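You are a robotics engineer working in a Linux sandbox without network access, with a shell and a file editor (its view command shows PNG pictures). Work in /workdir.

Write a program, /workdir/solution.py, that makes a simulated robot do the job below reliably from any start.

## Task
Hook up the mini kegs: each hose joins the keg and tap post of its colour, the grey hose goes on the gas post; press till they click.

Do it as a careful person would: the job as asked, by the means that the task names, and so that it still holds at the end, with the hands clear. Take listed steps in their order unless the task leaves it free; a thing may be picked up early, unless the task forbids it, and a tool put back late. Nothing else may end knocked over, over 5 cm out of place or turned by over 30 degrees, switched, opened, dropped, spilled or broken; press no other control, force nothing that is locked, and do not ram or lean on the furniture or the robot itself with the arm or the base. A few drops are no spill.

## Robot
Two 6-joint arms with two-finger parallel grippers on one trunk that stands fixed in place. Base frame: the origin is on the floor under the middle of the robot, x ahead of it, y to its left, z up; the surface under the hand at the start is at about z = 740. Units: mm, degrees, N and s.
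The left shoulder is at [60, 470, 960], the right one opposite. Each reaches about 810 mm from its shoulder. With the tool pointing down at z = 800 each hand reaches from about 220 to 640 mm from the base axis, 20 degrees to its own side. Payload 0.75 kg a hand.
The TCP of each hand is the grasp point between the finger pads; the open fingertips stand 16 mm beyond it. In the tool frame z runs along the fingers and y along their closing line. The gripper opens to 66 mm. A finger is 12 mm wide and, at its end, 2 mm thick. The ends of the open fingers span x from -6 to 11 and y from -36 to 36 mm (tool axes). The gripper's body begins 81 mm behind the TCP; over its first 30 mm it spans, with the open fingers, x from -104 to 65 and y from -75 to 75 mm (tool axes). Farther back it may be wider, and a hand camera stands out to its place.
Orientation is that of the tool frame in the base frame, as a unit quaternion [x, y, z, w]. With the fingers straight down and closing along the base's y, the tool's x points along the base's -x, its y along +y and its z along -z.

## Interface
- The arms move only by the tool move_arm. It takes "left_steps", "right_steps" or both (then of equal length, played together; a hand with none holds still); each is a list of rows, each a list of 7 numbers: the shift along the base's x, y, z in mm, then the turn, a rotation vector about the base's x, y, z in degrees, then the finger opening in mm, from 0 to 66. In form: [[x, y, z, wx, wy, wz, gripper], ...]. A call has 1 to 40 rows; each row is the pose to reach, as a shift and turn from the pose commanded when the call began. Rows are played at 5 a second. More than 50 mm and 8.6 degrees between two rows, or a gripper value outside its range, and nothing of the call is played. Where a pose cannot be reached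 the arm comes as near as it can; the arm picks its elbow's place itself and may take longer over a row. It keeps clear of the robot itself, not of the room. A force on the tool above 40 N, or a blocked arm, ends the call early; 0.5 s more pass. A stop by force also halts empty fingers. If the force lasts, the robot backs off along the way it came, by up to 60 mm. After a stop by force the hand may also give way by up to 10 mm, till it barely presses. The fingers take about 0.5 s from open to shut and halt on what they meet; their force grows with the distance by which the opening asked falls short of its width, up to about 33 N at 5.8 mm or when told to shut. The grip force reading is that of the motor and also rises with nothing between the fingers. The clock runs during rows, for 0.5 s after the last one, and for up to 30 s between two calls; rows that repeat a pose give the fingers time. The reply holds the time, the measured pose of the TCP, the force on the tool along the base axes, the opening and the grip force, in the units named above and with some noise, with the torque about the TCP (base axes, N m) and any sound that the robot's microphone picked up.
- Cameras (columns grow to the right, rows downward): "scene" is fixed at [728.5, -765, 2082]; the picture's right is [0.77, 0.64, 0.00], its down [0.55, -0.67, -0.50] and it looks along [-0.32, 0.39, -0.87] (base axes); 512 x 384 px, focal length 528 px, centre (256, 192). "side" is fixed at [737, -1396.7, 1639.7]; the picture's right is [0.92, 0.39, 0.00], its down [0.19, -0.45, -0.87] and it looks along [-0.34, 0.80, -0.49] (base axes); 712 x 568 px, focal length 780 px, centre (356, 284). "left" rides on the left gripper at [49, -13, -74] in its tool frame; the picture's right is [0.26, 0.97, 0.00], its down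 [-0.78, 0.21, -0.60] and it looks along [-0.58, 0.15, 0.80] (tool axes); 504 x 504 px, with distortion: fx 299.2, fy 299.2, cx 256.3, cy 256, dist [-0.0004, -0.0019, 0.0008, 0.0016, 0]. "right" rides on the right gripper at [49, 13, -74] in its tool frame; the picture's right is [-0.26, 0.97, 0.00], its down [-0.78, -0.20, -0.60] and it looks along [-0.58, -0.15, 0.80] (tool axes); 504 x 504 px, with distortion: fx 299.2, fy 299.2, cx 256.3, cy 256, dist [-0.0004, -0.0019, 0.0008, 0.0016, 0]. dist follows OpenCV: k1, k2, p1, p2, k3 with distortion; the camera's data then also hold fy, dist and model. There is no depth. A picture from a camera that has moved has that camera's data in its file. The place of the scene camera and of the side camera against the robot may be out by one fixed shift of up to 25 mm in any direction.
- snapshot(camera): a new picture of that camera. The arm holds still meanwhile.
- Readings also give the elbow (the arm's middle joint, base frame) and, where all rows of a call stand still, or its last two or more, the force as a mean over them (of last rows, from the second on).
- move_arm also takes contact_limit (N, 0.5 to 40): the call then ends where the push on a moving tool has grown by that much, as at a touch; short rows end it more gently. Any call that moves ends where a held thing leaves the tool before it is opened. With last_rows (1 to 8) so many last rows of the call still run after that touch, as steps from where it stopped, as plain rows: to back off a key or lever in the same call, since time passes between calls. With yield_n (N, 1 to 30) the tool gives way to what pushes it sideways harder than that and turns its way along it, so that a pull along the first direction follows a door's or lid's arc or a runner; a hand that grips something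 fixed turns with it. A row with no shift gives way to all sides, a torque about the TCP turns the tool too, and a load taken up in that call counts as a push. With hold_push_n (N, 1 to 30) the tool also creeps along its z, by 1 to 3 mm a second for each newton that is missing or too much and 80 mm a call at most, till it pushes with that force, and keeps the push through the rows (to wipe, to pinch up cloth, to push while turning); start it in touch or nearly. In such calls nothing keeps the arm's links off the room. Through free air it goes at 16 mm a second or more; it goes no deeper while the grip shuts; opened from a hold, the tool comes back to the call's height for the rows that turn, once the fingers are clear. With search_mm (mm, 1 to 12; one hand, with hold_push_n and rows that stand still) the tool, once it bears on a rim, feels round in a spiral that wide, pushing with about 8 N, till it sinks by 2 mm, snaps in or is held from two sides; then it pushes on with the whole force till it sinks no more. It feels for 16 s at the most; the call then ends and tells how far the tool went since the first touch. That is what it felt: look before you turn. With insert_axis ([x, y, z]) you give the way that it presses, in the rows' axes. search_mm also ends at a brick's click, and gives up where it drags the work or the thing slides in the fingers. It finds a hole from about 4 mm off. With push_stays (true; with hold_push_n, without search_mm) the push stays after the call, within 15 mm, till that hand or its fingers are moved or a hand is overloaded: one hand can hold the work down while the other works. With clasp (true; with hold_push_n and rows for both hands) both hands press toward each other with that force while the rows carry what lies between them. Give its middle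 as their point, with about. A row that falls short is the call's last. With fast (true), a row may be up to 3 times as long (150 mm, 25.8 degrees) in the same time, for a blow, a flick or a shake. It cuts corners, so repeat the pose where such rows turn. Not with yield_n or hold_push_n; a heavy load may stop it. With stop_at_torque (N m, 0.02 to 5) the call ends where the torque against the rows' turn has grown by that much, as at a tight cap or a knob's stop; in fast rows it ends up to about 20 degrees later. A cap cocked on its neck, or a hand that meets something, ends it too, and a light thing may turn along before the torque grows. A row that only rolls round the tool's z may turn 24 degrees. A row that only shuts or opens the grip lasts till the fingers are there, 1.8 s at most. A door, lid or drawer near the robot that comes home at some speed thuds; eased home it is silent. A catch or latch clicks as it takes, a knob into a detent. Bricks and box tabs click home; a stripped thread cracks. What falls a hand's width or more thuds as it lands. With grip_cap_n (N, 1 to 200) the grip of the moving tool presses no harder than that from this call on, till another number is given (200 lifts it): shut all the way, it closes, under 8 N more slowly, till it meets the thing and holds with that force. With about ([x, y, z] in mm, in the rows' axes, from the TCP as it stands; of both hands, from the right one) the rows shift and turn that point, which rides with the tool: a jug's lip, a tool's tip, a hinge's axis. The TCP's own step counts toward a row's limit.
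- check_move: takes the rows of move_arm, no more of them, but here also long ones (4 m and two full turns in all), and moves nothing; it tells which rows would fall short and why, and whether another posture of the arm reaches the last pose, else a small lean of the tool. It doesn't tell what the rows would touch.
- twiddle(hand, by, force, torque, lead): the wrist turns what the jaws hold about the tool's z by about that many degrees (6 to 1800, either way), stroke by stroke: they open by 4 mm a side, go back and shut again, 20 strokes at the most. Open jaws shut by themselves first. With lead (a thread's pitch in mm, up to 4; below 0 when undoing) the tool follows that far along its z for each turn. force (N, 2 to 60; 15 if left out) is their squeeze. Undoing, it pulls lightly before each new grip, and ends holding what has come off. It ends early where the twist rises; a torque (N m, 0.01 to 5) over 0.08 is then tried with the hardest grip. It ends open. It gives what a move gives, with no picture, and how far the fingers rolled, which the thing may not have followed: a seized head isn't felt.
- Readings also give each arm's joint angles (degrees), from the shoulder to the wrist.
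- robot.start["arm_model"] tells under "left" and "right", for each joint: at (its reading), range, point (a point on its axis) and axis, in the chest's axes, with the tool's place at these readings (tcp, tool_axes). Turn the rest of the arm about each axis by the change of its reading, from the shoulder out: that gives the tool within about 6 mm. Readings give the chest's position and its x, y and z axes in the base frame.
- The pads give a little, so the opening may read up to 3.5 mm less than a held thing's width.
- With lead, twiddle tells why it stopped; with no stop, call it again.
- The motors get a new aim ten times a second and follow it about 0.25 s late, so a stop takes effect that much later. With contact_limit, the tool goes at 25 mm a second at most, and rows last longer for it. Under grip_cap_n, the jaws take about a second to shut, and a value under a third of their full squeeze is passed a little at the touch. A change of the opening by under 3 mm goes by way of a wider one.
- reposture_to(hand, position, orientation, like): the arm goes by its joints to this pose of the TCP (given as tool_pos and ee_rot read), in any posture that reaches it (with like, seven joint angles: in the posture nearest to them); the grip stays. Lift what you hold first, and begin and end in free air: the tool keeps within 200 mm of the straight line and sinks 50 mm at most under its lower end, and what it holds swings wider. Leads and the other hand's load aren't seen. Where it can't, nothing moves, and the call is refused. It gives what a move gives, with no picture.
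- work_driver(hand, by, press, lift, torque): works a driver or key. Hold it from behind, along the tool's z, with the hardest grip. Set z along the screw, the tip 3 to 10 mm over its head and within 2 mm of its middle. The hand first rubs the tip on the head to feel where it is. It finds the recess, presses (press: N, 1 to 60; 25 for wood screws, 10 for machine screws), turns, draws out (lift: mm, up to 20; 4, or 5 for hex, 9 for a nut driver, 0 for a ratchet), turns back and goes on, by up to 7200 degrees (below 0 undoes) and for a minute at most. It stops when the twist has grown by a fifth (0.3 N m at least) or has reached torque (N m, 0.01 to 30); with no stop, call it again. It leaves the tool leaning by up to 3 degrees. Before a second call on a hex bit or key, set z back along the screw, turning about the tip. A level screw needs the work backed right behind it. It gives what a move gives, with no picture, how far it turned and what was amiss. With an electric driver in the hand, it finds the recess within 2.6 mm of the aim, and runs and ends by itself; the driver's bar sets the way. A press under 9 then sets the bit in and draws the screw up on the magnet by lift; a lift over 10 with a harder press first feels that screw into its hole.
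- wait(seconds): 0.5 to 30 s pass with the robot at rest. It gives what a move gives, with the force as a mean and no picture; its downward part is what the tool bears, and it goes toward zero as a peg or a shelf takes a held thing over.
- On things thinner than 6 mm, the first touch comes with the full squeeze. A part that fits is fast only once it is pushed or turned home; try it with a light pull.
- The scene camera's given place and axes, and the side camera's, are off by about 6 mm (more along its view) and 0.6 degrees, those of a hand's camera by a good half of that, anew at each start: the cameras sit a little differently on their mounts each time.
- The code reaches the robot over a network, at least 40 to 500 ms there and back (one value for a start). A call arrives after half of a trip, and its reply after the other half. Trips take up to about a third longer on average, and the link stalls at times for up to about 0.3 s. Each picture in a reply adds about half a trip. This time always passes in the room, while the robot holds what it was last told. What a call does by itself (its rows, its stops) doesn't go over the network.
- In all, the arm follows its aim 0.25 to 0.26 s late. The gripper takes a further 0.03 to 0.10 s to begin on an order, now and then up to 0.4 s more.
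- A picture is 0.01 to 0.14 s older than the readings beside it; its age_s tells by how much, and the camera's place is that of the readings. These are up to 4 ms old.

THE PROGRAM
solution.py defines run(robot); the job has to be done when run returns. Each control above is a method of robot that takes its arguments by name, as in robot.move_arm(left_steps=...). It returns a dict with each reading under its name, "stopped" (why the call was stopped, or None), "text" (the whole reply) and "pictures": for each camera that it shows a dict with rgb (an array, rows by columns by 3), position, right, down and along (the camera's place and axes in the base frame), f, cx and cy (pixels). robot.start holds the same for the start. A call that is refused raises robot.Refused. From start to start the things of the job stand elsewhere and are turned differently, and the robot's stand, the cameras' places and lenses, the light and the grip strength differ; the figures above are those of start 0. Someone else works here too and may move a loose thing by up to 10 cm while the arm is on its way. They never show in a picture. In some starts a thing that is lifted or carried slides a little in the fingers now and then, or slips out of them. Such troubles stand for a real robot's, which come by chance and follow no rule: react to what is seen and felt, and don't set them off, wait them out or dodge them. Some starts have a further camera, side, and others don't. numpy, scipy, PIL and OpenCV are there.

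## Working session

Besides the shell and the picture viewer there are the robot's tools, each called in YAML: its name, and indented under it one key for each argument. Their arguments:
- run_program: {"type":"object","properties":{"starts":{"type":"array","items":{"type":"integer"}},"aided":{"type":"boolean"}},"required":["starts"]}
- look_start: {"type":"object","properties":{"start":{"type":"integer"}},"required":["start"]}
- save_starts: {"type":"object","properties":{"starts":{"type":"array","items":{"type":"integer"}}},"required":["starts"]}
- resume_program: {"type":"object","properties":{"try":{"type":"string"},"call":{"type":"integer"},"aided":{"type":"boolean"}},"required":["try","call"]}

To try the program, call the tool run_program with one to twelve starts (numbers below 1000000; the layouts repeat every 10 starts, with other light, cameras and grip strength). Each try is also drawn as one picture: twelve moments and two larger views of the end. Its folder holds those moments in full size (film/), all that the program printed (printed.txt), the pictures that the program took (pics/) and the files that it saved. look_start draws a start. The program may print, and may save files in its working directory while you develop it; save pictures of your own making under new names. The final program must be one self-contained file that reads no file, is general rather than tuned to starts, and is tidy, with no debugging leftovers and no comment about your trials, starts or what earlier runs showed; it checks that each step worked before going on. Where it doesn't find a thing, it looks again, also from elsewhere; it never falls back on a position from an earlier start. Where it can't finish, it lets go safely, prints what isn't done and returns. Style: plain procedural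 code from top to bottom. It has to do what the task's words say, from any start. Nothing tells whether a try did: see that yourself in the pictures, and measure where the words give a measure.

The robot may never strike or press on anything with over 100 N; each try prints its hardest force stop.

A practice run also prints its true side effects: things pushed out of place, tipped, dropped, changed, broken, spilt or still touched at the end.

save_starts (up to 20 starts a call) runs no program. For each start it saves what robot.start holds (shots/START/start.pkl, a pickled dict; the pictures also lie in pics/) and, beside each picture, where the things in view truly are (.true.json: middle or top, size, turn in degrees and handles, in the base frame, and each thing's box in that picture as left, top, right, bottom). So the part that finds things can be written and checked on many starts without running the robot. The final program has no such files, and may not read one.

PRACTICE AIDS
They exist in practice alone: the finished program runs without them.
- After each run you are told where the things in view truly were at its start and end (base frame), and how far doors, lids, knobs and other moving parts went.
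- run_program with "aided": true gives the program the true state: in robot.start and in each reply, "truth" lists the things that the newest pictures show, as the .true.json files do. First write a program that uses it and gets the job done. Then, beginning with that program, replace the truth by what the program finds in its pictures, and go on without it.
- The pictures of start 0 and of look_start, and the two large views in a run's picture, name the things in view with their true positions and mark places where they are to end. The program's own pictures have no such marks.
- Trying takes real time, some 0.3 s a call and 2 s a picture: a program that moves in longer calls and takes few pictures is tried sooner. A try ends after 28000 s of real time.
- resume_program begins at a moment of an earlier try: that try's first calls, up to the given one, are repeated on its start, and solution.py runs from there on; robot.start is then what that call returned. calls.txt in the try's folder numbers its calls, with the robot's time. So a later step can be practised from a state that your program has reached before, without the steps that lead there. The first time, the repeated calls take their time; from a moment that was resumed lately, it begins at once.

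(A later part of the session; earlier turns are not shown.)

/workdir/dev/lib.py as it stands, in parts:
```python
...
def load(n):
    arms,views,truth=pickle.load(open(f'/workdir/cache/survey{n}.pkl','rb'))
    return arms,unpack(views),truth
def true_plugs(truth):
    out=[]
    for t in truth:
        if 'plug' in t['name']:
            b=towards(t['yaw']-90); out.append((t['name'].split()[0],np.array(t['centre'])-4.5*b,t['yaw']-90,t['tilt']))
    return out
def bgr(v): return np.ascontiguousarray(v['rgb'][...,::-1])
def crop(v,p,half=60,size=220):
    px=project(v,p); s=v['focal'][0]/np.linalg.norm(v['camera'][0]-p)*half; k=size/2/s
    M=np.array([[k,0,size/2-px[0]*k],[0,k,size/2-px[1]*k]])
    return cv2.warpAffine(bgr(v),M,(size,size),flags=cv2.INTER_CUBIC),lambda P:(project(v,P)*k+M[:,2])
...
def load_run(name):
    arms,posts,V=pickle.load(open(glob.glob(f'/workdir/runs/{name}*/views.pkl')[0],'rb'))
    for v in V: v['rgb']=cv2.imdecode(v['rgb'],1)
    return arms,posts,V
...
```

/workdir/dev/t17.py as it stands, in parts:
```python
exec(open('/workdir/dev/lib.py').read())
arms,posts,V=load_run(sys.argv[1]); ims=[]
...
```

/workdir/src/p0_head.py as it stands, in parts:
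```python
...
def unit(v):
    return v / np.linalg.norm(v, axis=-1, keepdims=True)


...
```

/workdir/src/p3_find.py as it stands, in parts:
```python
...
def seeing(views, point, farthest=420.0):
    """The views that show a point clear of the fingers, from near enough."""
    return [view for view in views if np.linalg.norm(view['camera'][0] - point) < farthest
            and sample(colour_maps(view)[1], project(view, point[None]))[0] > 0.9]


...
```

```bash
cd /workdir && ls runs/016_start100 runs/016_start100/film; cut -c1-260 runs/016_start100/dbg.txt | head -150
```

```text
runs/016_start100:
calls.txt
dbg.txt
film
film.png
pics
printed.txt
solution.py
views.pkl

runs/016_start100/film:
00_0s.png
01_70s.png
02_103s.png
03_146s.png
04_208s.png
05_288s.png
06_449s.png
07_629s.png
08_827s.png
09_966s.png
10_1137s.png
11_1327s.png
  41  stock 2.8s [17, 18, 19] red[320 246 761] t0 b146 m0.53; red[ 314 -316  761] t3 b69 m0.44; yel[305 209 765] t2 b-116 m0.51; yel[ 296 -351  763] t2 b-59 m0.44; blu[377 180 762] t0 b28 m0.52; blu[ 370 -380  763] t9 b69 m0.43; gre[ 336 -365  763] t6 b-36 m0.
  41 ready 25s {'kr': [485, -45, 919], 'tr': [482, -175, 824], 'ky': [486, 86, 919], 'ty': [480, -315, 823], 'kb': [488, 217, 919], 'tb': [481, -245, 824], 'tg': [479, -385, 822]}
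  41 JOB 1.2s (('tap', 'red'), 'right', (23, 0, 0, 0), '', '0.3', 'red[ 314 -316  761] t3 b69 m0.44')
  75   refit #20 [-0.2  1.2  0.4] q0.78
  82   grip 22.9
  83   hand #21 open22.9 pad[ 2.1  0.3 17.8] lean-2 roll0.8 q0.91
  87   hand #22 open22.9 pad[ 2.2  0.1 17.8] lean-2 roll0.6 q0.87
  87   post [-0.5  0.1  0.2] q0.44
  99     ! ['right'] stopped in row 1 (right hand): the force on the tool passed its limit at 41 N (the readings are from after the None (array([ 476.8, -168.2,  861.8]), 23.1)
 101   PRESS False [-1.4  4.7 16.5]6 [-1.9  4.5 13.9]25 [-1.4  3.4 10.8]29 [-1.4  3.3 10.5]30 [-1.5  3.  10.1]34 [-1.7  2.6 10.4]5 [-1.4  2.7 10. ]20 [-1.5  2.5 10.2]3 n8
 104   hand #23 open23.1 pad[ 0.8  0.3 19.9] lean10 roll-1.0 q0.89
 104   post [-0.2 -0.2  0.1] q0.68
 120     ! ['right'] stopped in row 2 (right hand): the force on the tool passed its limit at 40 N (the readings are from after the None (array([ 480.7, -173.8,  859.7]), 23.1)
 122   PRESS False [ 0.7 -1.7 15.9]1 [1.3 0.1 7.4]13 [1.1 0.1 6.1]19 [1.1 0.1 5.9]25 [1.1 0.3 5.3]29 [1.2 0.5 4.7]35 [1.1 0.5 4.5]35 [1.2 0.4 4.3]37 [0.8 0.4 4.2]34 [0.9 0.5 4.2]36 [0.6 0.2 5.6]4 [0.6 0.3 5.5]10 [0.6 0.4 5.7]0 n13
 125   hand #24 open23.1 pad[ 0.8  0.3 19.6] lean11 roll-1.0 q0.93
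 125   post [-0.4 -0.   0.2] q0.57
 136     ! ['right'] stopped in row 1 (right hand): the force on the tool passed its limit at 42 N (the readings are from after the None (array([ 481.4, -173.8,  858.9]), 22.8)
 138   PRESS False [ 0.2  0.2 13.1]4 [0.9 0.3 6. ]13 [1.1 0.1 5.2]18 [1.1 0.1 4.8]25 [1.4 0.3 4.6]29 [1.5 0.1 4.4]37 [1.5 0.2 4.3]39 [1.2 0.1 5.1]5 [1.2 0.1 5. ]14 [ 1.1 -0.   5.1]6 n10
 141   hand #25 open22.8 pad[ 0.8  0.3 19.5] lean11 roll-0.8 q0.91
 141   post [-0.3 -0.4  0.5] q0.70
 155     ! ['right'] stopped in row 1 (right hand): the force on the tool passed its limit at 40 N (the readings are from after the None (array([ 481.3, -174.1,  860.2]), 22.8)
 157   PRESS False [ 0.4  0.4 12.4]1 [1.1 0.5 8.1]13 [1.1 0.5 7.6]21 [1.2 0.3 7.1]25 [1.2 0.3 6.7]29 [1.4 0.4 6. ]34 [1.3 0.4 5.9]39 [1.3 0.5 5.5]36 [1.  0.4 5.6]34 [1.  0.1 6.1]4 [1.1 0.2 6.3]9 [1.1 0.2 6.6]-0 n12
 162   hand #26 open22.8 pad[ 0.7  0.4 19.5] lean11 roll-0.8 q0.86
 171   put down red[ 353 -234  764] t0 b-155 m0.00
 181  stock 1.1s [27, 28] red[ 345 -233  763] t9 b-177 m0.50; yel[ 387 -220  755] t93 b-130 m0.36 | old 5
 181 JOB 0.8s (('tap', 'red'), 'right', (23, 0, 180, 0), '', '0.4', 'red[ 345 -233  763] t9 b-177 m0.50')
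 185   refit #29 [0.2 0.1 0.7] q0.74
 191   grip 23.0
 192   hand #30 open23.0 pad[ 0.4 -0.2 22.5] lean-1 roll0.5 q0.64
 195   hand #31 open23.0 pad[ 1.   0.2 21.9] lean-1 roll0.3 q0.73
 195   post [0.1 0.5 0. ] q0.50
 214   PRESS False [ 0.6  0.6 12.6]6 [1.3 0.6 8.2]15 [1.5 0.6 7.9]22 [1.4 0.6 6.6]22 [1.6 0.5 4.4]24 [1.6 0.4 2.9]26 [1.6 0.5 2.4]33 [1.4 0.8 2.3]33 [1.1 0.7 2. ]30 [1.1 0.7 2. ]32 [1.5 0.6 1.4]36 [1.1 0.4 2.4]4 [1.1 0.3 2.7]-4 n13
 217   hand #32 open23.2 pad[ 1.9  0.3 16.7] lean1 roll0.0 q0.71
 217   post [0.1 0.4 0. ] q0.62
 228     ! ['right'] stopped in row 1 (right hand): the force on the tool passed its limit at 40 N (the readings are from after the None (array([ 487. , -174.9,  857.6]), 23.0)
 230   PRESS False [ 0.8 -0.5 16.1]3 [0.1 0.2 8.2]17 [ 0.1 -0.   7.7]21 [0.3 0.1 6.8]30 [0.3 0.1 6.5]35 [0.2 0.1 6.5]35 [0.2 0.1 6.4]36 [ 0.  -0.   7.1]4 [-0.1 -0.9  7.3]17 [-0.2 -1.   7.4]7 n10
 233   hand #33 open23.1 pad[ 2.   0.4 16.5] lean1 roll0.0 q0.74
 233   post [0.3 0.7 0.4] q0.74
 245     ! ['right'] stopped in row 1 (right hand): the force on the tool passed its limit at 41 N (the readings are from after the None (array([ 486.9, -174.6,  857.5]), 23.0)
 247   PRESS False [-0.5  0.  14.5]3 [-0.2  0.2  7.4]15 [-0.2  0.2  7.1]17 [-0.3  0.1  6.4]23 [-0.3  0.2  6. ]27 [-0.2  0.3  5.9]38 [-0.4  0.1  6.8]5 [-0.4  0.1  6.8]11 [-0.3  0.2  7.3]-1 n9
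 251   hand #34 open22.8 pad[ 2.1  0.3 16.5] lean1 roll0.0 q0.67
 251   post [0.3 0.5 0.2] q0.71
 265     ! ['right'] stopped in row 1 (right hand): the force on the tool passed its limit at 40 N (the readings are from after the None (array([ 486.8, -174.7,  858.5]), 22.9)
 267   PRESS False [ 1.3  0.3 17.1]1 [-0.   0.1  9.1]17 [-0.   0.1  8.8]20 [-0.4  0.   8.2]24 [-0.3  0.1  7.8]29 [-0.1  0.   7.3]35 [-0.2  0.   7.1]38 [-0.5  0.1  8.1]4 [-0.4  0.   8. ]13 [-0.4  0.   8.1]3 n10
 272   hand #35 open22.9 pad[ 2.1  0.2 16.5] lean1 roll0.3 q0.74
 277   settle off [-2.5 -2.5 -4.7] (3, 1.5)
 281   put down red[356 -91 767] t1 b-116 m0.00
 288  stock 0.9s [36, 37] red[352 -93 767] t15 b-119 m0.54 | old 6
 288 JOB 0.7s (('tap', 'red'), 'right', (23, 0, 180, 0), '', '0.0', 'red[352 -93 767] t15 b-119 m0.54')
 292   refit #38 [-1.   0.1  0.6] q0.69
 300   grip 23.1
 305   take FAILED
 312  stock 1.6s [39, 40] red[350 -99 767] t18 b-129 m0.51; yel[375 -61 749] t97 b-85 m0.30 | old 5
 312 JOB 1.5s (('tap', 'red'), 'right', (24, 15, 345, 0), '', '0.6', 'red[350 -99 767] t18 b-129 m0.51')
 323   refit #41 [-0.1 -0.4  0.5] q0.85
 328   grip 23.5
 329   hand #42 open23.5 pad[ 1.  -0.3 23.4] lean15 roll0.1 q0.72
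 334   hand #43 open23.5 pad[ 1.4 -0.1 23. ] lean14 roll-0.2 q0.85
 334   post [-0.3  0.1  0.4] q0.65
 348     ! ['right'] stopped in row 1 (right hand): the force on the tool passed its limit at 40 N (the readings are from after the None (array([ 479.7, -169.5,  865.2]), 23.1)
 350   PRESS False [ 1.1  3.  15.5]4 [ 1.6  2.5 10.9]20 [0.5 3.4 9. ]22 [0.1 3.6 8.3]27 [-0.5  4.   6.9]32 [-0.7  4.   6.7]38 [-0.7  4.   6.5]38 [-0.9  3.9  7.7]6 [-1.7  4.1  7.4]17 [-1.8  4.1  7.5]7 n10
 353   hand #44 open22.8 pad[ 2.   0.7 20.6] lean24 roll-1.1 q0.91
 353   post [-0.6 -0.1  0.2] q0.57
 363     ! ['right'] stopped in row 1 (right hand): the force on the tool passed its limit at 40 N (the readings are from after the None (array([ 481.9, -174. ,  866. ]), 23.6)
 365   PRESS False [ 0.8  0.2 14.2]5 [ 2.   1.2 13.1]21 [ 1.3  0.6 11.7]25 [ 1.   0.6 11. ]27 [ 1.2  0.5 10.3]32 [1.  0.6 9.8]36 [ 0.8  0.5 11.1]6 [ 0.9  0.7 10.6]17 [ 0.9  0.6 11.1]8 n9
 369   hand #45 open23.2 pad[ 1.8  0.6 20.6] lean24 roll-1.0 q0.88
 369   post [-0.4 -0.5  0.3] q0.63
 378     ! ['right'] stopped in row 1 (right hand): the force on the tool passed its limit at 40 N (the readings are from after the None (array([ 481.9, -174.5,  866. ]), 23.0)
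 380   PRESS False [ 0.2  1.8 12.9]2 [ 1.   1.2 11.9]18 [ 0.6  1.  11.5]24 [ 0.8  0.8 11.1]31 [ 0.6  0.9 10.8]35 [ 0.4  0.6 11.1]5 [ 0.6  0.9 11. ]14 [ 0.6  0.9 11.3]6 n8
 383   hand #46 open23.3 pad[ 1.8  0.6 20.6] lean24 roll-0.9 q0.90
 383   post [-0.2 -0.3  0.5] q0.63
 394     ! ['right'] stopped in row 1 (right hand): the force on the tool passed its limit at 40 N (the readings are from after the None (array([ 482.4, -174.7,  863.1]), 23.1)
 396   PRESS False [-0.5  0.9 13.1]4 [ 1.   1.2 11.7]18 [ 0.9  0.9 10.5]24 [0.7 0.9 9.6]30 [1.  0.7 8.9]31 [0.9 0.4 7.9]34 [0.9 0.4 7.4]37 [0.7 0.3 8. ]5 [0.7 0.3 7.8]13 [0.6 0.4 8.1]1 n10
 402   hand #47 open23.3 pad[ 1.9  0.1 20.6] lean24 roll-0.3 q0.98
 411   put down red[ 354 -173  764] t0 b-151 m0.00
 421  stock 1.0s [48, 49] red[ 352 -177  766] t19 b-177 m0.42; yel[ 372 -136  756] t93 b-62 m0.47 | old 5
 421 JOB 1.2s (('tap', 'red'), 'right', (23, 0, 210, 0), '', '1.1', 'red[ 352 -177  766] t19 b-177 m0.42')
 426   refit #50 [-0.3  0.5  0.6] q0.82
 432   grip 23.0
 434   hand #51 open22.9 pad[-4.5 -1.5 24.4] lean3 roll3.8 q0.75
 437   hand #52 open22.9 pad[-4.7 -1.5 24.6] lean4 roll3.6 q0.78
 437   post [0.1 0.3 0.7] q0.93
 447     ! ['right'] stopped in row 1 (right hand): the force on the tool passed its limit at 41 N (the readings are from after the None (array([ 488.1, -173.8,  874. ]), 22.8)
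 449   PRESS False [ 2.5  1.4 17.1]9 [ 6.1  3.3 15.1]20 [ 7.4  3.2 14.5]29 [ 7.7  3.  14.1]36 [ 7.7  2.7 14.8]4 [ 7.8  2.  15.3]20 [ 8.   1.7 15.4]10 n7
 453   hand #53 open22.5 pad[-5.6 -1.4 24.2] lean6 roll2.5 q0.70
 453   post [-0.1  0.3  0.7] q0.95
 465   PRESS False [ 1.8  0.7 17.7]9 [ 4.8  2.6 16.9]19 [ 6.5  3.5 15.3]21 [ 7.   4.  13.7]24 [4.8 1.  9.4]37 [ 4.4  0.  10.6]33 [ 4.3  0.1 11. ]15 [ 4.5  0.1 11.2]4 n8
 479  stock 1.1s [54, 55] blu[377 181 762] t1 b30 m0.54 | old 4
 483  stock 1.2s [54, 55, 56] blu[377 180 762] t1 b29 m0.56 | old 4
 490     ! ['left', 'right'] None thud, thud (array([ 323.9,   25.8, 1006.4]), 65.9) (array([ 429.5, -437.5, 1005.3]), 66.1)
 528  stock 2.9s [74, 75, 76] red[ 388 -445  766] t31 b169 m0.57; red[335 -22 762] t0 b125 m0.45; yel[390 -40 764] t1 b-107 m0.61; yel[ 352 -505  753] t93 b-165 m0.54; blu[377 181 762] t1 b32 m0.53; blu[ 373 -375  761] t0 b71 m0.51; gre[ 340 -377  757] t86 b98
 528 SEARCHED
 528 JOB 0.4s (('tap', 'red'), 'right', (24, 15, 195, 0), '', '0.6', 'red[ 388 -445  766] t31 b169 m0.57')
 537   refit #77 [ 0.2 -0.4  0.2] q0.87
 542   grip 23.3
 543   hand #78 open23.3 pad[ 0.1 -0.2 22.6] lean14 roll0.4 q0.85
 548   hand #79 open23.3 pad[ 0.3 -0.2 22.9] lean12 roll0.2 q0.77
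 548   post [-0.3  0.3  0.6] q0.72
 558   PRESS True [ 0.1 -0.   3.1]16 [ 0. -0. -1.]16 n7
 570  stock 0.9s [80, 81] red[334 -24 764] t1 b109 m0.62; yel[390 -40 765] t1 b-107 m0.56 | old 4
 570 JOB 0.4s (('keg', 'red'), 'right', (25, 30, 195, 0), '', '1.0', 'red[334 -24 764] t1 b109 m0.62')
 579   refit #82 [0.4 0.  0.9] q0.88
 588   grip 22.8
 589   hand #83 open22.8 pad[ 0.4 -0.1 26.2] lean29 roll0.2 q0.76
 594   hand #84 open22.8 pad[ 0.2 -0.2 26.1] lean29 roll0.3 q0.83
 594   post [ 0.7 -0.1  0.3] q0.50
 606   PRESS True [ 0.1 -0.7  5.5]11 [-0.5 -0.7  1. ]18 n7
 620  stock 0.7s [85, 86] blu[377 181 762] t0 b32 m0.55 | old 4
 620 JOB 1.5s (('keg', 'blue'), 'left', (25, 30, 0, 0), '', '0.6', 'blu[377 181 762] t0 b32 m0.55')
 629   refit #87 [0.1 0.5 0.3] q0.93
 635   grip 23.1
 636   hand #88 open23.1 pad[ 0.4  0.4 23.5] lean30 roll0.0 q0.94
 646   hand #89 open22.6 pad[ 1.6  0.2 27. ] lean28 roll-0.5 q0.75
 646   post [0.9 1.1 0.8] q0.96
 657   PRESS True [-1.8 -1.4  3.5]21 [-1.1 -0.4 -0.9]25 n8
 674  stock 1.0s [90, 91]  | old 3
 678  stock 1.1s [90, 91, 92] yel[ 352 -505  753] t97 b-165 m0.44; gre[ 312 -382  764] t29 b-104 m0.20 | old 1
 721  stock 2.8s [110, 111, 112] yel[ 352 -505  753] t94 b-164 m0.54; yel[390 -40 764] t1 b-108 m0.27; blu[ 383 -312  762] t2 b85 m0.51; gre[ 336 -506  751] t86 b97 m0.20 | old 0
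 721 SEARCHED
 721 JOB 0.1s (('tap', 'blue'), 'right', (23, 0, 180, 0), '', '0.4', 'blu[ 383 -312  762] t2 b85 m0.51')
 732   refit #113 [-1.1 -1.1 -0.3] q0.80
 736   grip 23.2
 738   hand #114 open23.2 pad[ 0.7 -0.6 23. ] lean-2 roll0.2 q0.67
 743   hand #115 open23.2 pad[ 3.5  0.2 20.3] lean0 roll-0.6 q0.80
 743   post [0.3 0.6 0.1] q0.72
 754   PRESS True [ 1.  -0.3  3.8]18 [ 0.3 -0.1 -0.6]17 n7
 765  stock 0.6s [116, 117] yel[388 -48 768] t21 b-120 m0.22 | old 2
 765 JOB 0.8s (('keg', 'yellow'), 'right', (25, 45, 165, -12), '', '2.1', 'yel[388 -48 768] t21 b-120 m0.22')
 770   refit #118 [ 0.   0.6 -0.2] q0.72
 774   grip 22.8
 776   hand #119 open22.8 pad[-9.9  0.8 30.3] lean35 roll-3.0 q0.45
 776   travel FAILED [ 482.5   84.5 1017.5] [383.6 -51.8 826.5]
 776   travel FAILED [ 482.5   84.5 1017.5] [383.6 -51.8 826.5]
 776   travel FAILED [ 482.5   84.5 1017.5] [383.6 -51.8 826.5]
 776   travel FAILED [ 482.5   84.5 1017.5] [383.6 -51.8 826.5]
 780   hand #120 open22.7 None
 784   settle off [-17.4  13.3  -0.2] (3, 4)
 785     ! ['right'] stopped in row 2 (right hand): the arm was blocked; the commanded pose is now the measured one None (array([367.9, -44.7, 783.2]), 22.6)
 785   settle off [-25.6  19.8  -2.9] (3, 1.5)
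 788   put down yel[379 -52 765] t2 b169 m0.00
 795  stock 0.5s [121, 122] yel[314 -44 755] t93 b-18 m0.41 | old 2
 795 JOB 0.6s (('keg', 'yellow'), 'right', (7, -70, 180, 0), '', '4.5', 'yel[314 -44 755] t93 b-18 m0.41')
 800     ! ['right'] out of reach None (array([318.5, -33.4, 988.7]), 44.9)
 800   travel FAILED [313.3 -44.  827. ] [318.5 -33.4 988.7]
 800   take FAILED
 809  stock 1.0s [123, 124] yel[311 -42 761] t93 b-46 m0.31 | old 2
 809 JOB 0.9s (('keg', 'yellow'), 'right', (7, 90, 0, 0), '', '4.2', 'yel[311 -42 761] t93 b-46 m0.31')
 812   refit #125 [ 0.4  0.4 -0.6] q0.60
 820   grip 28.7
 821   hand #126 open28.7 pad[-2.8  0.2  4.8] lean90 roll-1.9 q1.00
```

View /workdir/v/lay.png

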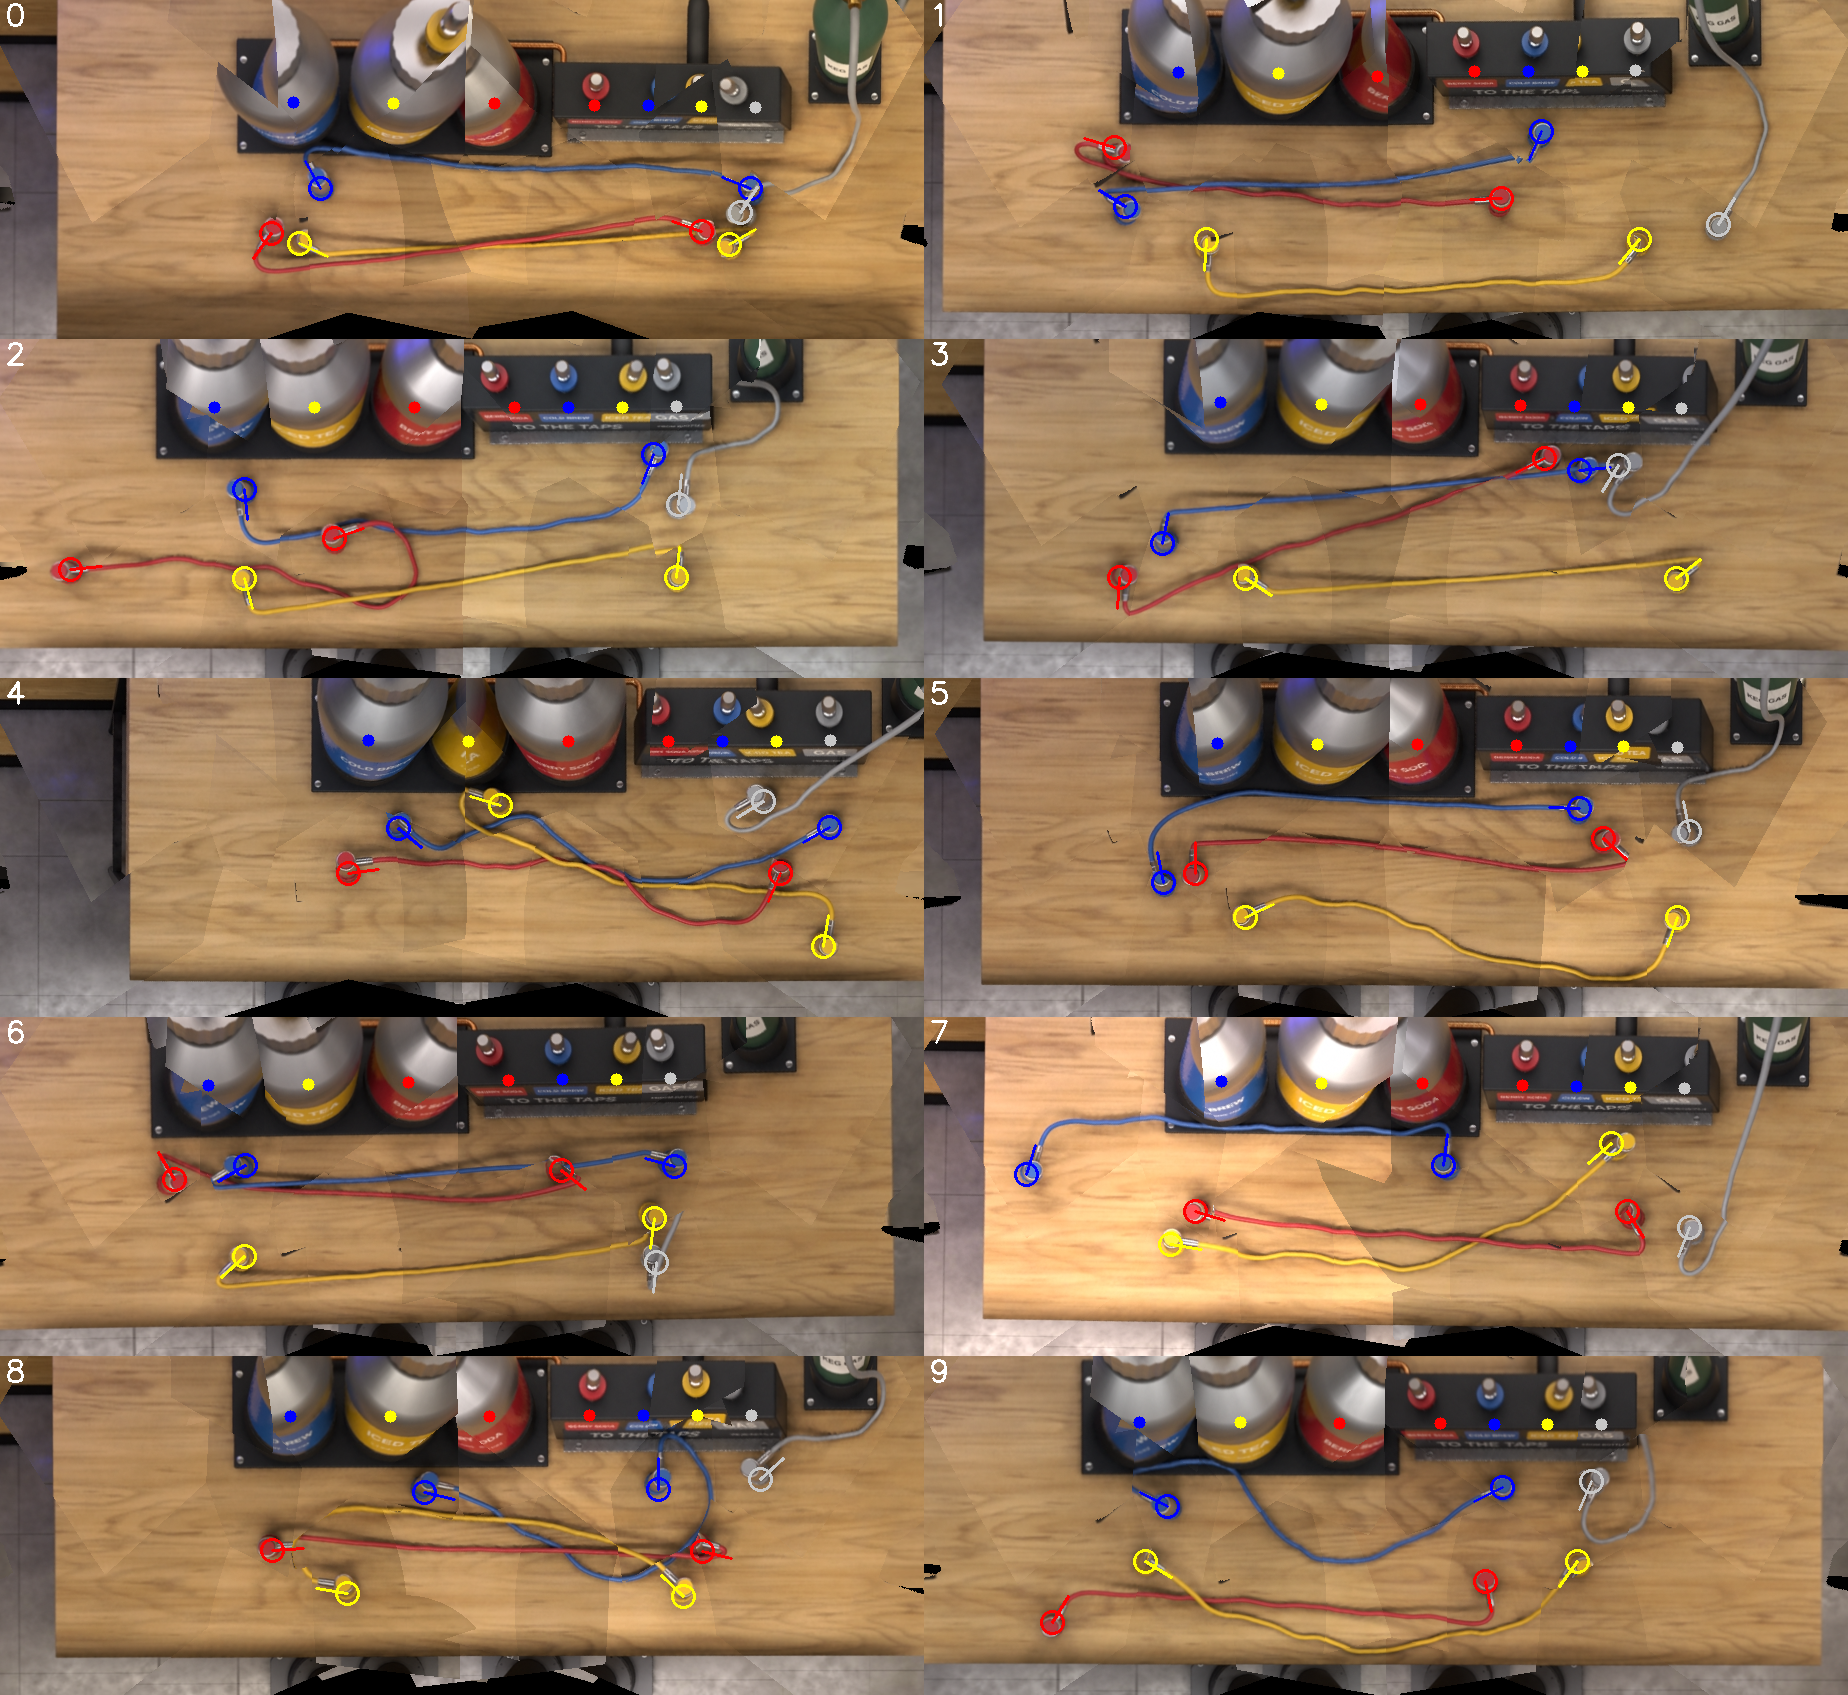

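```bash
cd /workdir && cat dev/mont.py && cat > dev/show.py <<'E'
# python dev/show.py RUN 1,2,3 [cols] [size]
exec(open('/workdir/dev/lib.py').read())
arms,posts,V=load_run(sys.argv[1])
ns=[int(x) for x in sys.argv[2].split(',')]
cols=int(sys.argv[3]) if len(sys.argv)>3 else 3
ims=[]
for n in ns:
    im=bgr(V[n]).copy(); cv2.putText(im,str(n),(5,20),0,.7,(255,255,0),2); ims.append(im)
while len(ims)%cols: ims.append(ims[0]*0)
out=np.vstack([np.hstack(ims[i:i+cols]) for i in range(0,len(ims),cols)])
if len(sys.argv)>4: out=cv2.resize(out,None,fx=float(sys.argv[4]),fy=float(sys.argv[4]),interpolation=cv2.INTER_AREA)
cv2.imwrite('/workdir/v/a.png',out)
E
python dev/show.py 016_start100 22,23,24,32,44,53
```

```text
import sys, cv2, numpy as np, glob
def mont(files, out, cols=4, size=None):
    ims=[]
    for f in files:
        im=cv2.imread(f) if isinstance(f,str) else f
        if size: im=cv2.resize(im,(size,int(size*im.shape[0]/im.shape[1])),interpolation=cv2.INTER_AREA if size<im.shape[1] else cv2.INTER_CUBIC)
        else: im=im.copy()
        if isinstance(f,str): cv2.putText(im,f.split('/')[-1][:-4],(3,14),0,0.5,(255,255,0),1)
        ims.append(im)
    H=max(i.shape[0] for i in ims); W=max(i.shape[1] for i in ims)
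    rows=(len(ims)+cols-1)//cols
    o=np.zeros((rows*H,cols*W,3),np.uint8)
    for k,im in enumerate(ims): o[k//cols*H:k//cols*H+im.shape[0],k%cols*W:k%cols*W+im.shape[1]]=im
    cv2.imwrite(out,o)
if __name__=='__main__':
    mont(sys.argv[4:],sys.argv[1],int(sys.argv[2]),int(sys.argv[3]) or None)
```

View /workdir/v/a.png

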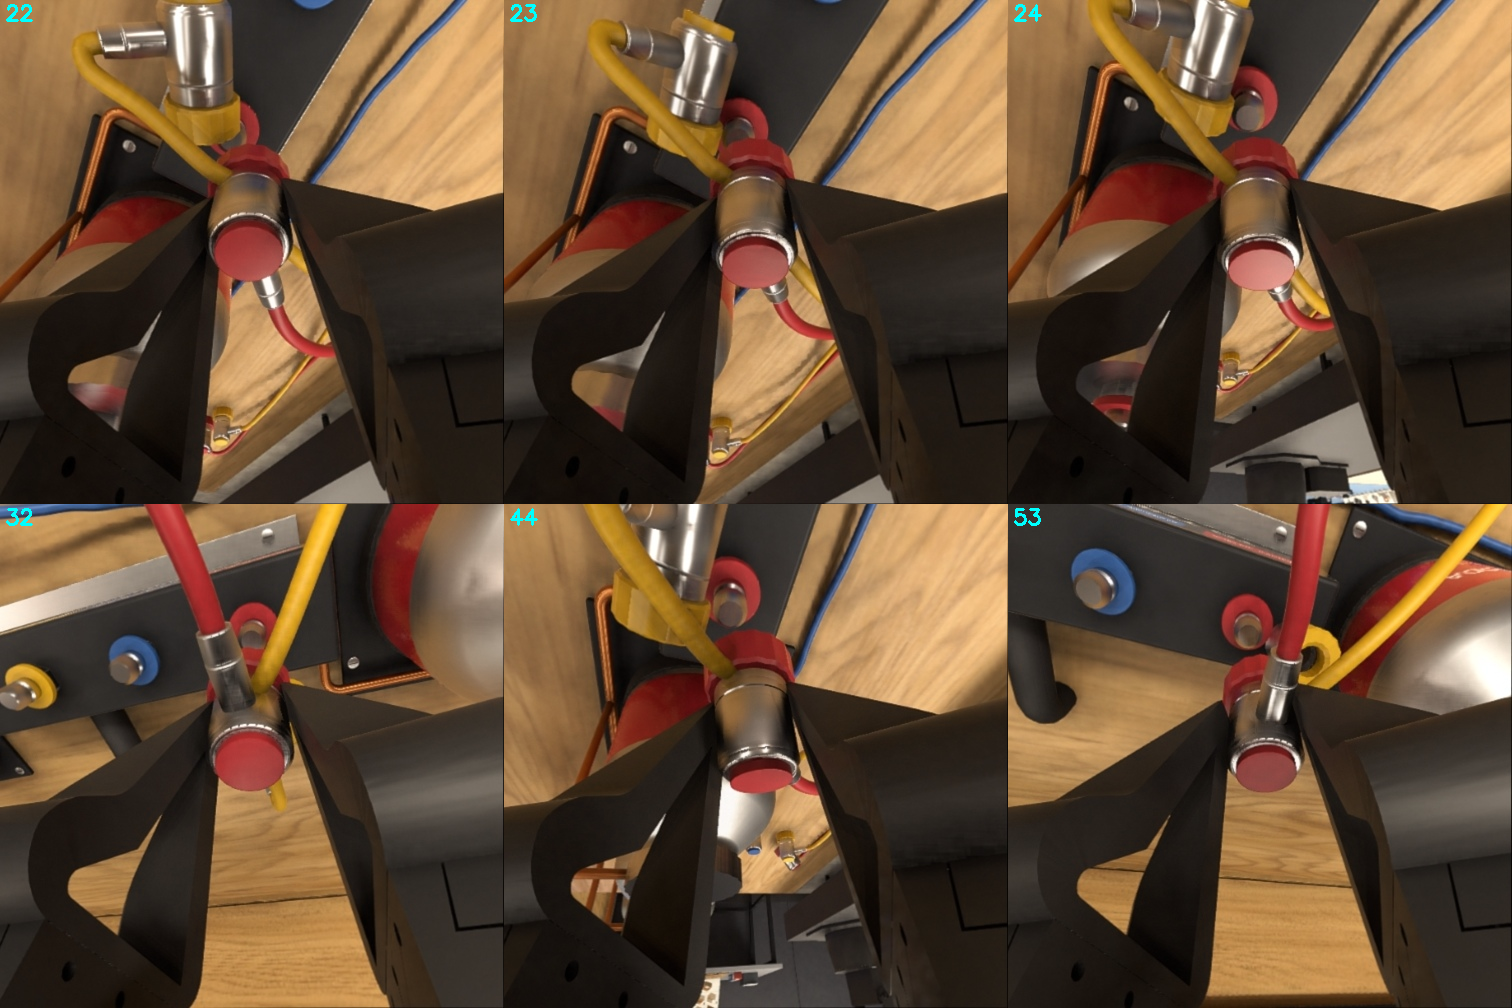

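```bash
cd /workdir && cut -c1-200 runs/016_start101/dbg.txt | grep -v "post \[" | head -70
```

```text
  50  stock 2.6s [17, 18, 19] red[ 356 -150  761] t1 b92 m0.53; red[422 354 762] t0 b72 m0.50; yel[302 234 762] t1 b177 m0.56; yel[ 303 -330  763] t1 b140 m0.51; blu[345 339 762] t0 b57 m0.55; blu[ 44
  50 ready 23s {'kr': [529, 11, 918], 'tr': [528, -119, 824], 'ky': [529, 142, 919], 'ty': [529, -259, 823], 'kb': [529, 272, 918], 'tb': [529, -189, 824], 'tg': [529, -329, 824]}
  50 JOB 0.3s (('keg', 'red'), 'left', (25, 45, 180, 0), '', '0.8', 'red[422 354 762] t0 b72 m0.50')
  79   refit #20 [0.2 0.3 0.4] q0.89
  88   grip 22.9
  90   hand #21 open22.9 pad[ 0.5  0.1 24.7] lean45 roll-0.4 q0.82
  98   hand #22 open22.9 pad[-0.   0.1 25.2] lean46 roll-0.2 q0.80
 121   PRESS True [ 1.7 -0.4 16.4]5 [ 3.2 -0.8 10.4]11 [ 3.7 -0.7  9.1]16 [ 3.2 -0.8  6.8]20 [ 3.2 -0.7  6.4]24 [0.1 0.1 0.3]24 [-0.8  0.  -4.7]29 [-1.3  0.8 -4. ]3 [-1.4  1.  -3.5]-11 [-1.1  0.7 -3.9
 137  stock 1.1s [23, 24] red[ 361 -105  762] t1 b83 m0.61; blu[ 443 -202  764] t1 b150 m0.46 | old 4
 137 JOB 0.2s (('tap', 'red'), 'right', (24, 15, 180, 0), '', '0.4', 'red[ 361 -105  762] t1 b83 m0.61')
 147   refit #25 [-1.1  0.   0.6] q0.91
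 152   grip 23.1
 154   hand #26 open25.1 pad[ 3.5  0.4 36.3] lean-0 roll0.3 q0.85
 160   hand #27 open22.5 pad[ 3.3  0.4 36.3] lean0 roll1.0 q0.77
 166   settle off [-1.8 -1.4 -3.3] (3, 1.5)
 170   put down red[ 360 -138  765] t0 b-149 m0.00
 177  stock 0.7s [28, 29] red[ 362 -139  762] t1 b-167 m0.51; blu[ 443 -202  763] t1 b151 m0.48 | old 4
 177 JOB 0.1s (('tap', 'red'), 'right', (24, 15, 165, 0), '', '0.2', 'red[ 362 -139  762] t1 b-167 m0.51')
 183   refit #30 [-0.2 -0.   0.4] q0.80
 194   grip 23.4
 195   hand #31 open23.4 pad[ 0.  0. 24.] lean15 roll0.2 q0.88
 199   hand #32 open23.4 pad[-0.1 -0.  24.4] lean16 roll0.1 q0.92
 214   PRESS True [1.1 0.2 1.3]16 [ 0.3 -0.1 -2.4]20 n8
 228  stock 1.0s [33, 34] blu[346 339 761] t0 b54 m0.58 | old 4
 228 JOB 0.1s (('keg', 'blue'), 'left', (24, 15, 180, 0), '', '0.3', 'blu[346 339 761] t0 b54 m0.58')
 233   refit #35 [ 0.1 -0.1  0.8] q0.77
 239   grip 22.8
 241   hand #36 open22.8 pad[-0.9 -0.3 22.4] lean14 roll0.1 q0.87
 248   hand #37 open22.8 pad[-1.1 -0.3 22.2] lean15 roll0.2 q0.82
 263   PRESS True [ 0.  -0.4  3.1]20 [-0.5 -0.1 -1.4]19 n8
 277  stock 0.4s [38, 39] blu[ 435 -177  763] t1 b120 m0.53 | old 3
 277 JOB 0.2s (('tap', 'blue'), 'right', (25, 30, 195, 0), '', '0.5', 'blu[ 435 -177  763] t1 b120 m0.53')
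 284   refit #40 [-0.3 -0.5 -0.1] q0.54
 292     ! ['right'] stopped in row 2 (right hand): the force on the tool passed its limit at 40 N (the readings are from after the None (array([ 441.8, -168.5,  791.7]), 48.0)
 292   settle off [ -9.1  -7.5 -15.7] (1.5, 1.2)
 296   take FAILED
 304  stock 0.7s [41, 42] blu[ 437 -179  763] t1 b127 m0.49 | old 3
 304 JOB 0.5s (('tap', 'blue'), 'right', (24, -20, 15, 0), '', '0.9', 'blu[ 437 -179  763] t1 b127 m0.49')
 310   refit #43 [-0.1 -0.2  0.7] q0.89
 318   settle off [1.2 2.1 2.5] (1.5, 1.2)
 320   grip 0.0
 324   take FAILED
 333  stock 0.6s [44, 45] blu[ 403 -165  756] t89 b99 m0.34 | old 3
 342  stock 0.8s [46, 47] yel[ 303 -330  762] t1 b140 m0.51; blu[ 404 -165  755] t88 b99 m0.44; gre[ 323 -433  762] t2 b-31 m0.39 | old 1
 342 JOB 0.7s (('tap', 'yellow'), 'right', (23, 0, 180, 0), '', '0.4', 'yel[ 303 -330  762] t1 b140 m0.51')
 349   refit #48 [-0.6 -0.3 -0.4] q0.84
 354   grip 23.3
 356   hand #49 open23.3 pad[ 0.4  0.3 23.8] lean-0 roll-0.5 q0.80
 360   hand #50 open23.3 pad[ 0.6  0.5 23.6] lean-0 roll-0.8 q0.79
 377   PRESS True [1.9 0.5 2.4]21 [ 1.2 -0.2 -2.3]22 n8
 392  stock 0.5s [51, 52] yel[302 234 763] t0 b-144 m0.53 | old 2
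 392 JOB 0.6s (('keg', 'yellow'), 'left', (24, 15, 180, 12), '', '0.8', 'yel[302 234 763] t0 b-144 m0.53')
 400   refit #53 [-1.3 -0.7 -0.4] q0.81
 409   grip 23.0
 410   hand #54 open23.0 pad[ 0.4 -0.3 24.7] lean14 roll0.9 q0.50
 415   hand #55 open23.0 None
 435   PRESS False [-0.7 -0.1 16. ]4 [-1.2 -0.   7.1]8 [-1.4 -0.1  6.1]8 [-1.7 -0.   4.9]11 [-1.6  0.1  4.2]18 [-2.   0.3  3.6]21 [-2.3  0.5  2.1]22 [-2.3  0.8  0.9]22 [-2.8  0.9  0.7]22 [-3.   0.9  0
 438   hand #56 open22.8 pad[ 0.  -0.4 25.2] lean12 roll0.4 q0.52
 458   PRESS False [-0.3  0.8 14.7]3 [-1.4  0.1  9.2]6 [-1.7  0.4  5.8]10 [-1.9  0.   4.6]15 [-2.7  1.   3.8]13 [-2.5  0.8  3.4]22 [-2.6  0.8  2.9]23 [-2.6  1.   2.6]20 [-3.1  0.9  0.1]26 [-3.3  1.5 -
 463   hand #57 open22.5 pad[-0.9 -0.5 24.8] lean11 roll0.6 q0.57
 482   PRESS True [-1.4 -0.2  3.5]15 [-2.4  0.4 -0.8]19 n9
 497  stock 0.7s [58, 59] blu[ 404 -165  754] t88 b99 m0.32 | old 1
 497 JOB 0.4s (('tap', 'blue'), 'right', (8, 55, 0, 0), '', '5.2', 'blu[ 404 -165  754] t88 b99 m0.32')
 504   refit #60 [-0.2  0.4 -0.1] q0.51
 512   grip 29.3
 514   hand #61 open29.3 pad[-3.5 -0.1  4.7] lean59 roll-1.5 q0.48
 523   travel FAILED [ 528.  -188.5  894.5] [ 505.7 -158.9  890.1]
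 525   hand #62 open28.4 None
 529     ! ['right'] stopped in row 2 (right hand): the arm was blocked; the commanded pose is now the measured one None (array([ 506.9, -170.3,  866.7]), 28.5)
 529   settle off [  9.7 -19.6  -2. ] (1.0, 4)
```

```bash
cd /workdir && python dev/show.py 016_start101 26,40,43,55,61,62; cut -c1-170 runs/016_start101/dbg.txt | grep -v "post \[" | sed -n 70,120p
```

```text
 529   settle off [  9.7 -19.6  -2. ] (1.0, 4)
 530   hand #63 open28.5 None
 537   settle off [ 3.5 -4.5  1.2] (1.0, 4)
 555   PRESS False [ 4.8 -1.7 16.9]6 [7.  0.2 9.8]13 [7.2 0.3 8.9]18 [7.4 0.4 8.3]22 [7.9 0.6 7.6]26 [7.7 0.4 6.5]29 [7.5 0.7 5.1]30 [7.5 0.7 4.7]29 [7.3 0.9 4. ]30 [6.9 
 558   settle off [-6.7 14.2  1.5] (5, 12)
 559   hand #64 open29.3 None
 583   PRESS False [ 1.  -0.4 14.3]2 [1.7 4.4 6.1]8 [2.7 4.7 5. ]12 [4.  2.9 2.5]16 [4.  2.9 2.2]19 [3.7 2.6 0.9]24 [3.7 2.6 0.8]28 [3.8 2.6 0.8]27 [3.7 2.7 0.7]30 [3.8 2
 589     ! ['right'] stopped in row 16 (right hand): the held thing left the tool; the commanded pose is now the measured one None (array([ 453. , -214.6,  887.2]), 0.6)
 589   travel FAILED [ 358.6 -149.1  827.9] [ 453.  -214.6  887.2]
 592   put down blu[ 465 -223  888] t40 b-107 m0.00
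 599  stock 0.5s [65, 66]  | old 1
 603  stock 0.7s [65, 66, 67]  | old 1
 658  stock 1.9s [85, 86, 87] gre[ 322 -432  761] t1 b-32 m0.31 | old 0
 658 SEARCHED
 658 JOB 0.1s (('tap', 'grey'), 'right', (24, 15, 180, 0), '', '0.4', 'gre[ 322 -432  761] t1 b-32 m0.31')
 672   refit #88 [-0.9  0.8  0.4] q0.72
 680   grip 23.3
 682   hand #89 open23.3 pad[-1.2 -0.4 23.3] lean4 roll1.6 q0.67
 689   hand #90 open23.3 pad[-0.9 -0.5 23.4] lean5 roll1.8 q0.67
 707   PRESS True [-1.4  1.2 19.5]9 [ 3.5 -0.7  5.7]11 [ 2.9 -0.9  3.5]17 [ 1.3 -0.8  0.3]19 [ 1.2 -0.7  0.1]20 [ 0.  -0.7 -3.1]22 [-0.1 -0.5 -4.1]26 [ 0.  -0.5 -4.4]25 [
 763  stock 1.6s [108, 109, 110]  | old 0
 763 SEARCHED
 763 JOB 0.0s None
 769 END real 830s pics 111 seated 6
```

View /workdir/v/a.png

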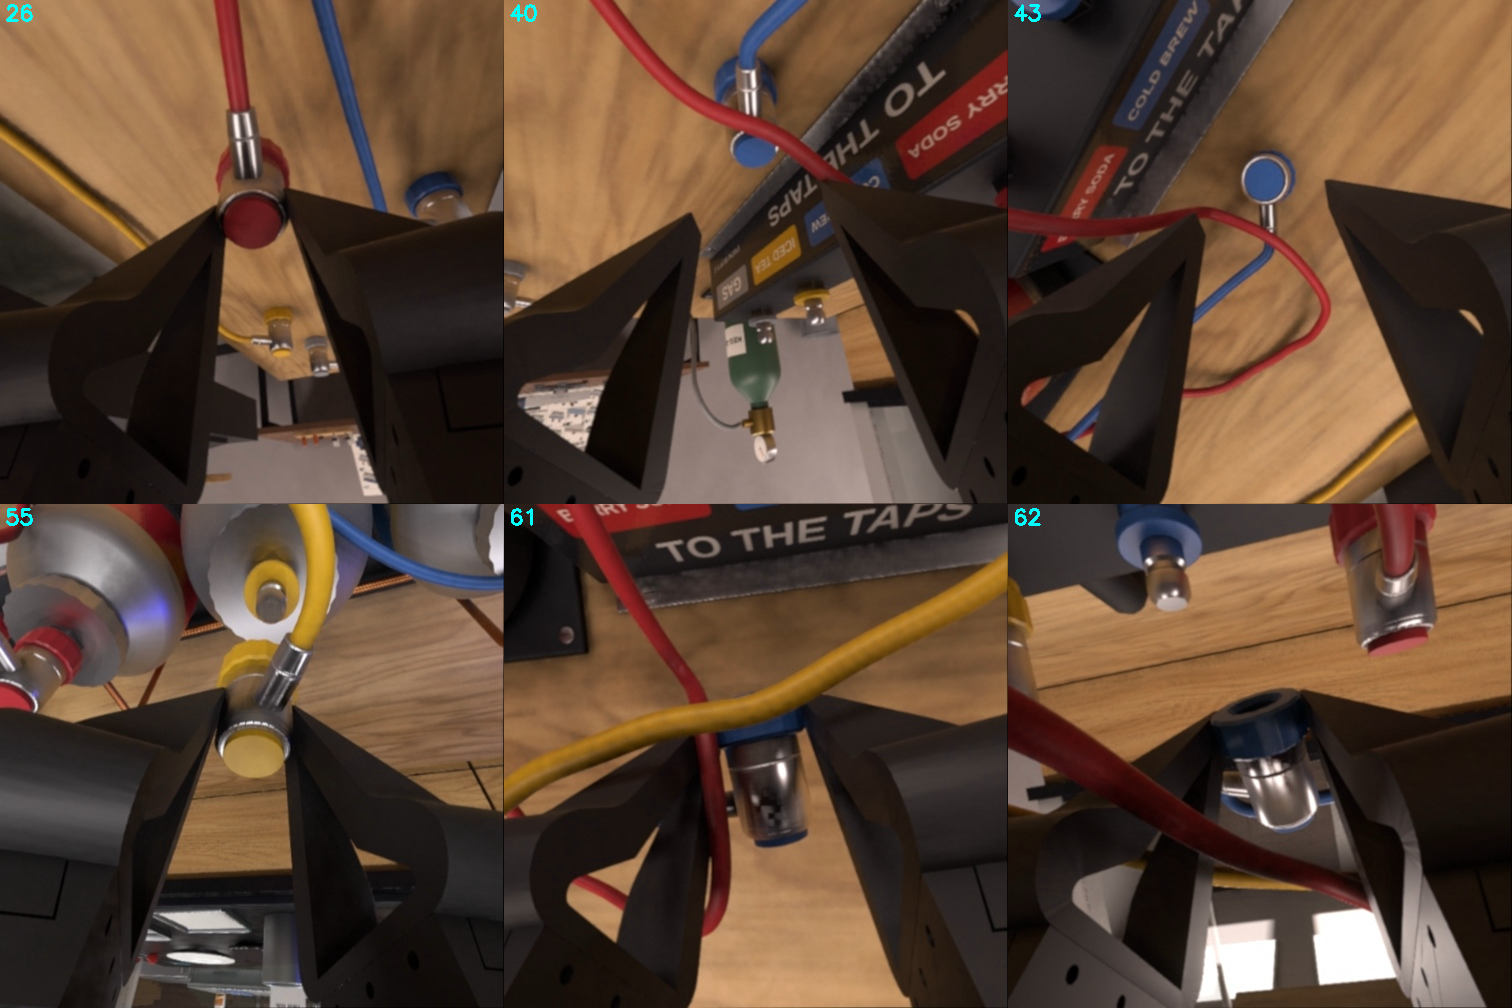

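```bash
cd /workdir && cat > dev/t18.py <<'E'
exec(open('/workdir/dev/lib.py').read())
rows=[]
for n,sel in [(0,[('red',-316),('yellow',-351),('blue',-380)]),(2,[('red',100)]),(3,[('blue',-250),('red',-200),('yellow',-380)]),(6,[('red',-150),('blue',300)]),(8,[('red',-300)]),(1,[('blue',339)]),(4,[('yellow',0)])]:
    arms,V,truth=load(n)
    for c,y in sel:
        p=min([t for t in true_plugs(truth) if t[0]==c],key=lambda t:abs(t[1][1]-y))[1]
        vs=seeing(V,p,400)
        vs=sorted(vs,key=lambda v:(unit(v['camera'][0]-p)[2]))[:4]
        ims=[crop(v,p,45,200)[0] for v in vs]
        while len(ims)<4: ims.append(np.zeros((200,200,3),np.uint8))
        im=np.hstack(ims); cv2.putText(im,'%d %s %d'%(n,c,p[1]),(3,15),0,.6,(255,255,0),2); rows.append(im)
cv2.imwrite('v/a.png',np.hstack([np.vstack(rows[:6]),np.vstack(rows[6:12])]))
E
python dev/t18.py
```

```text
(no output)
```

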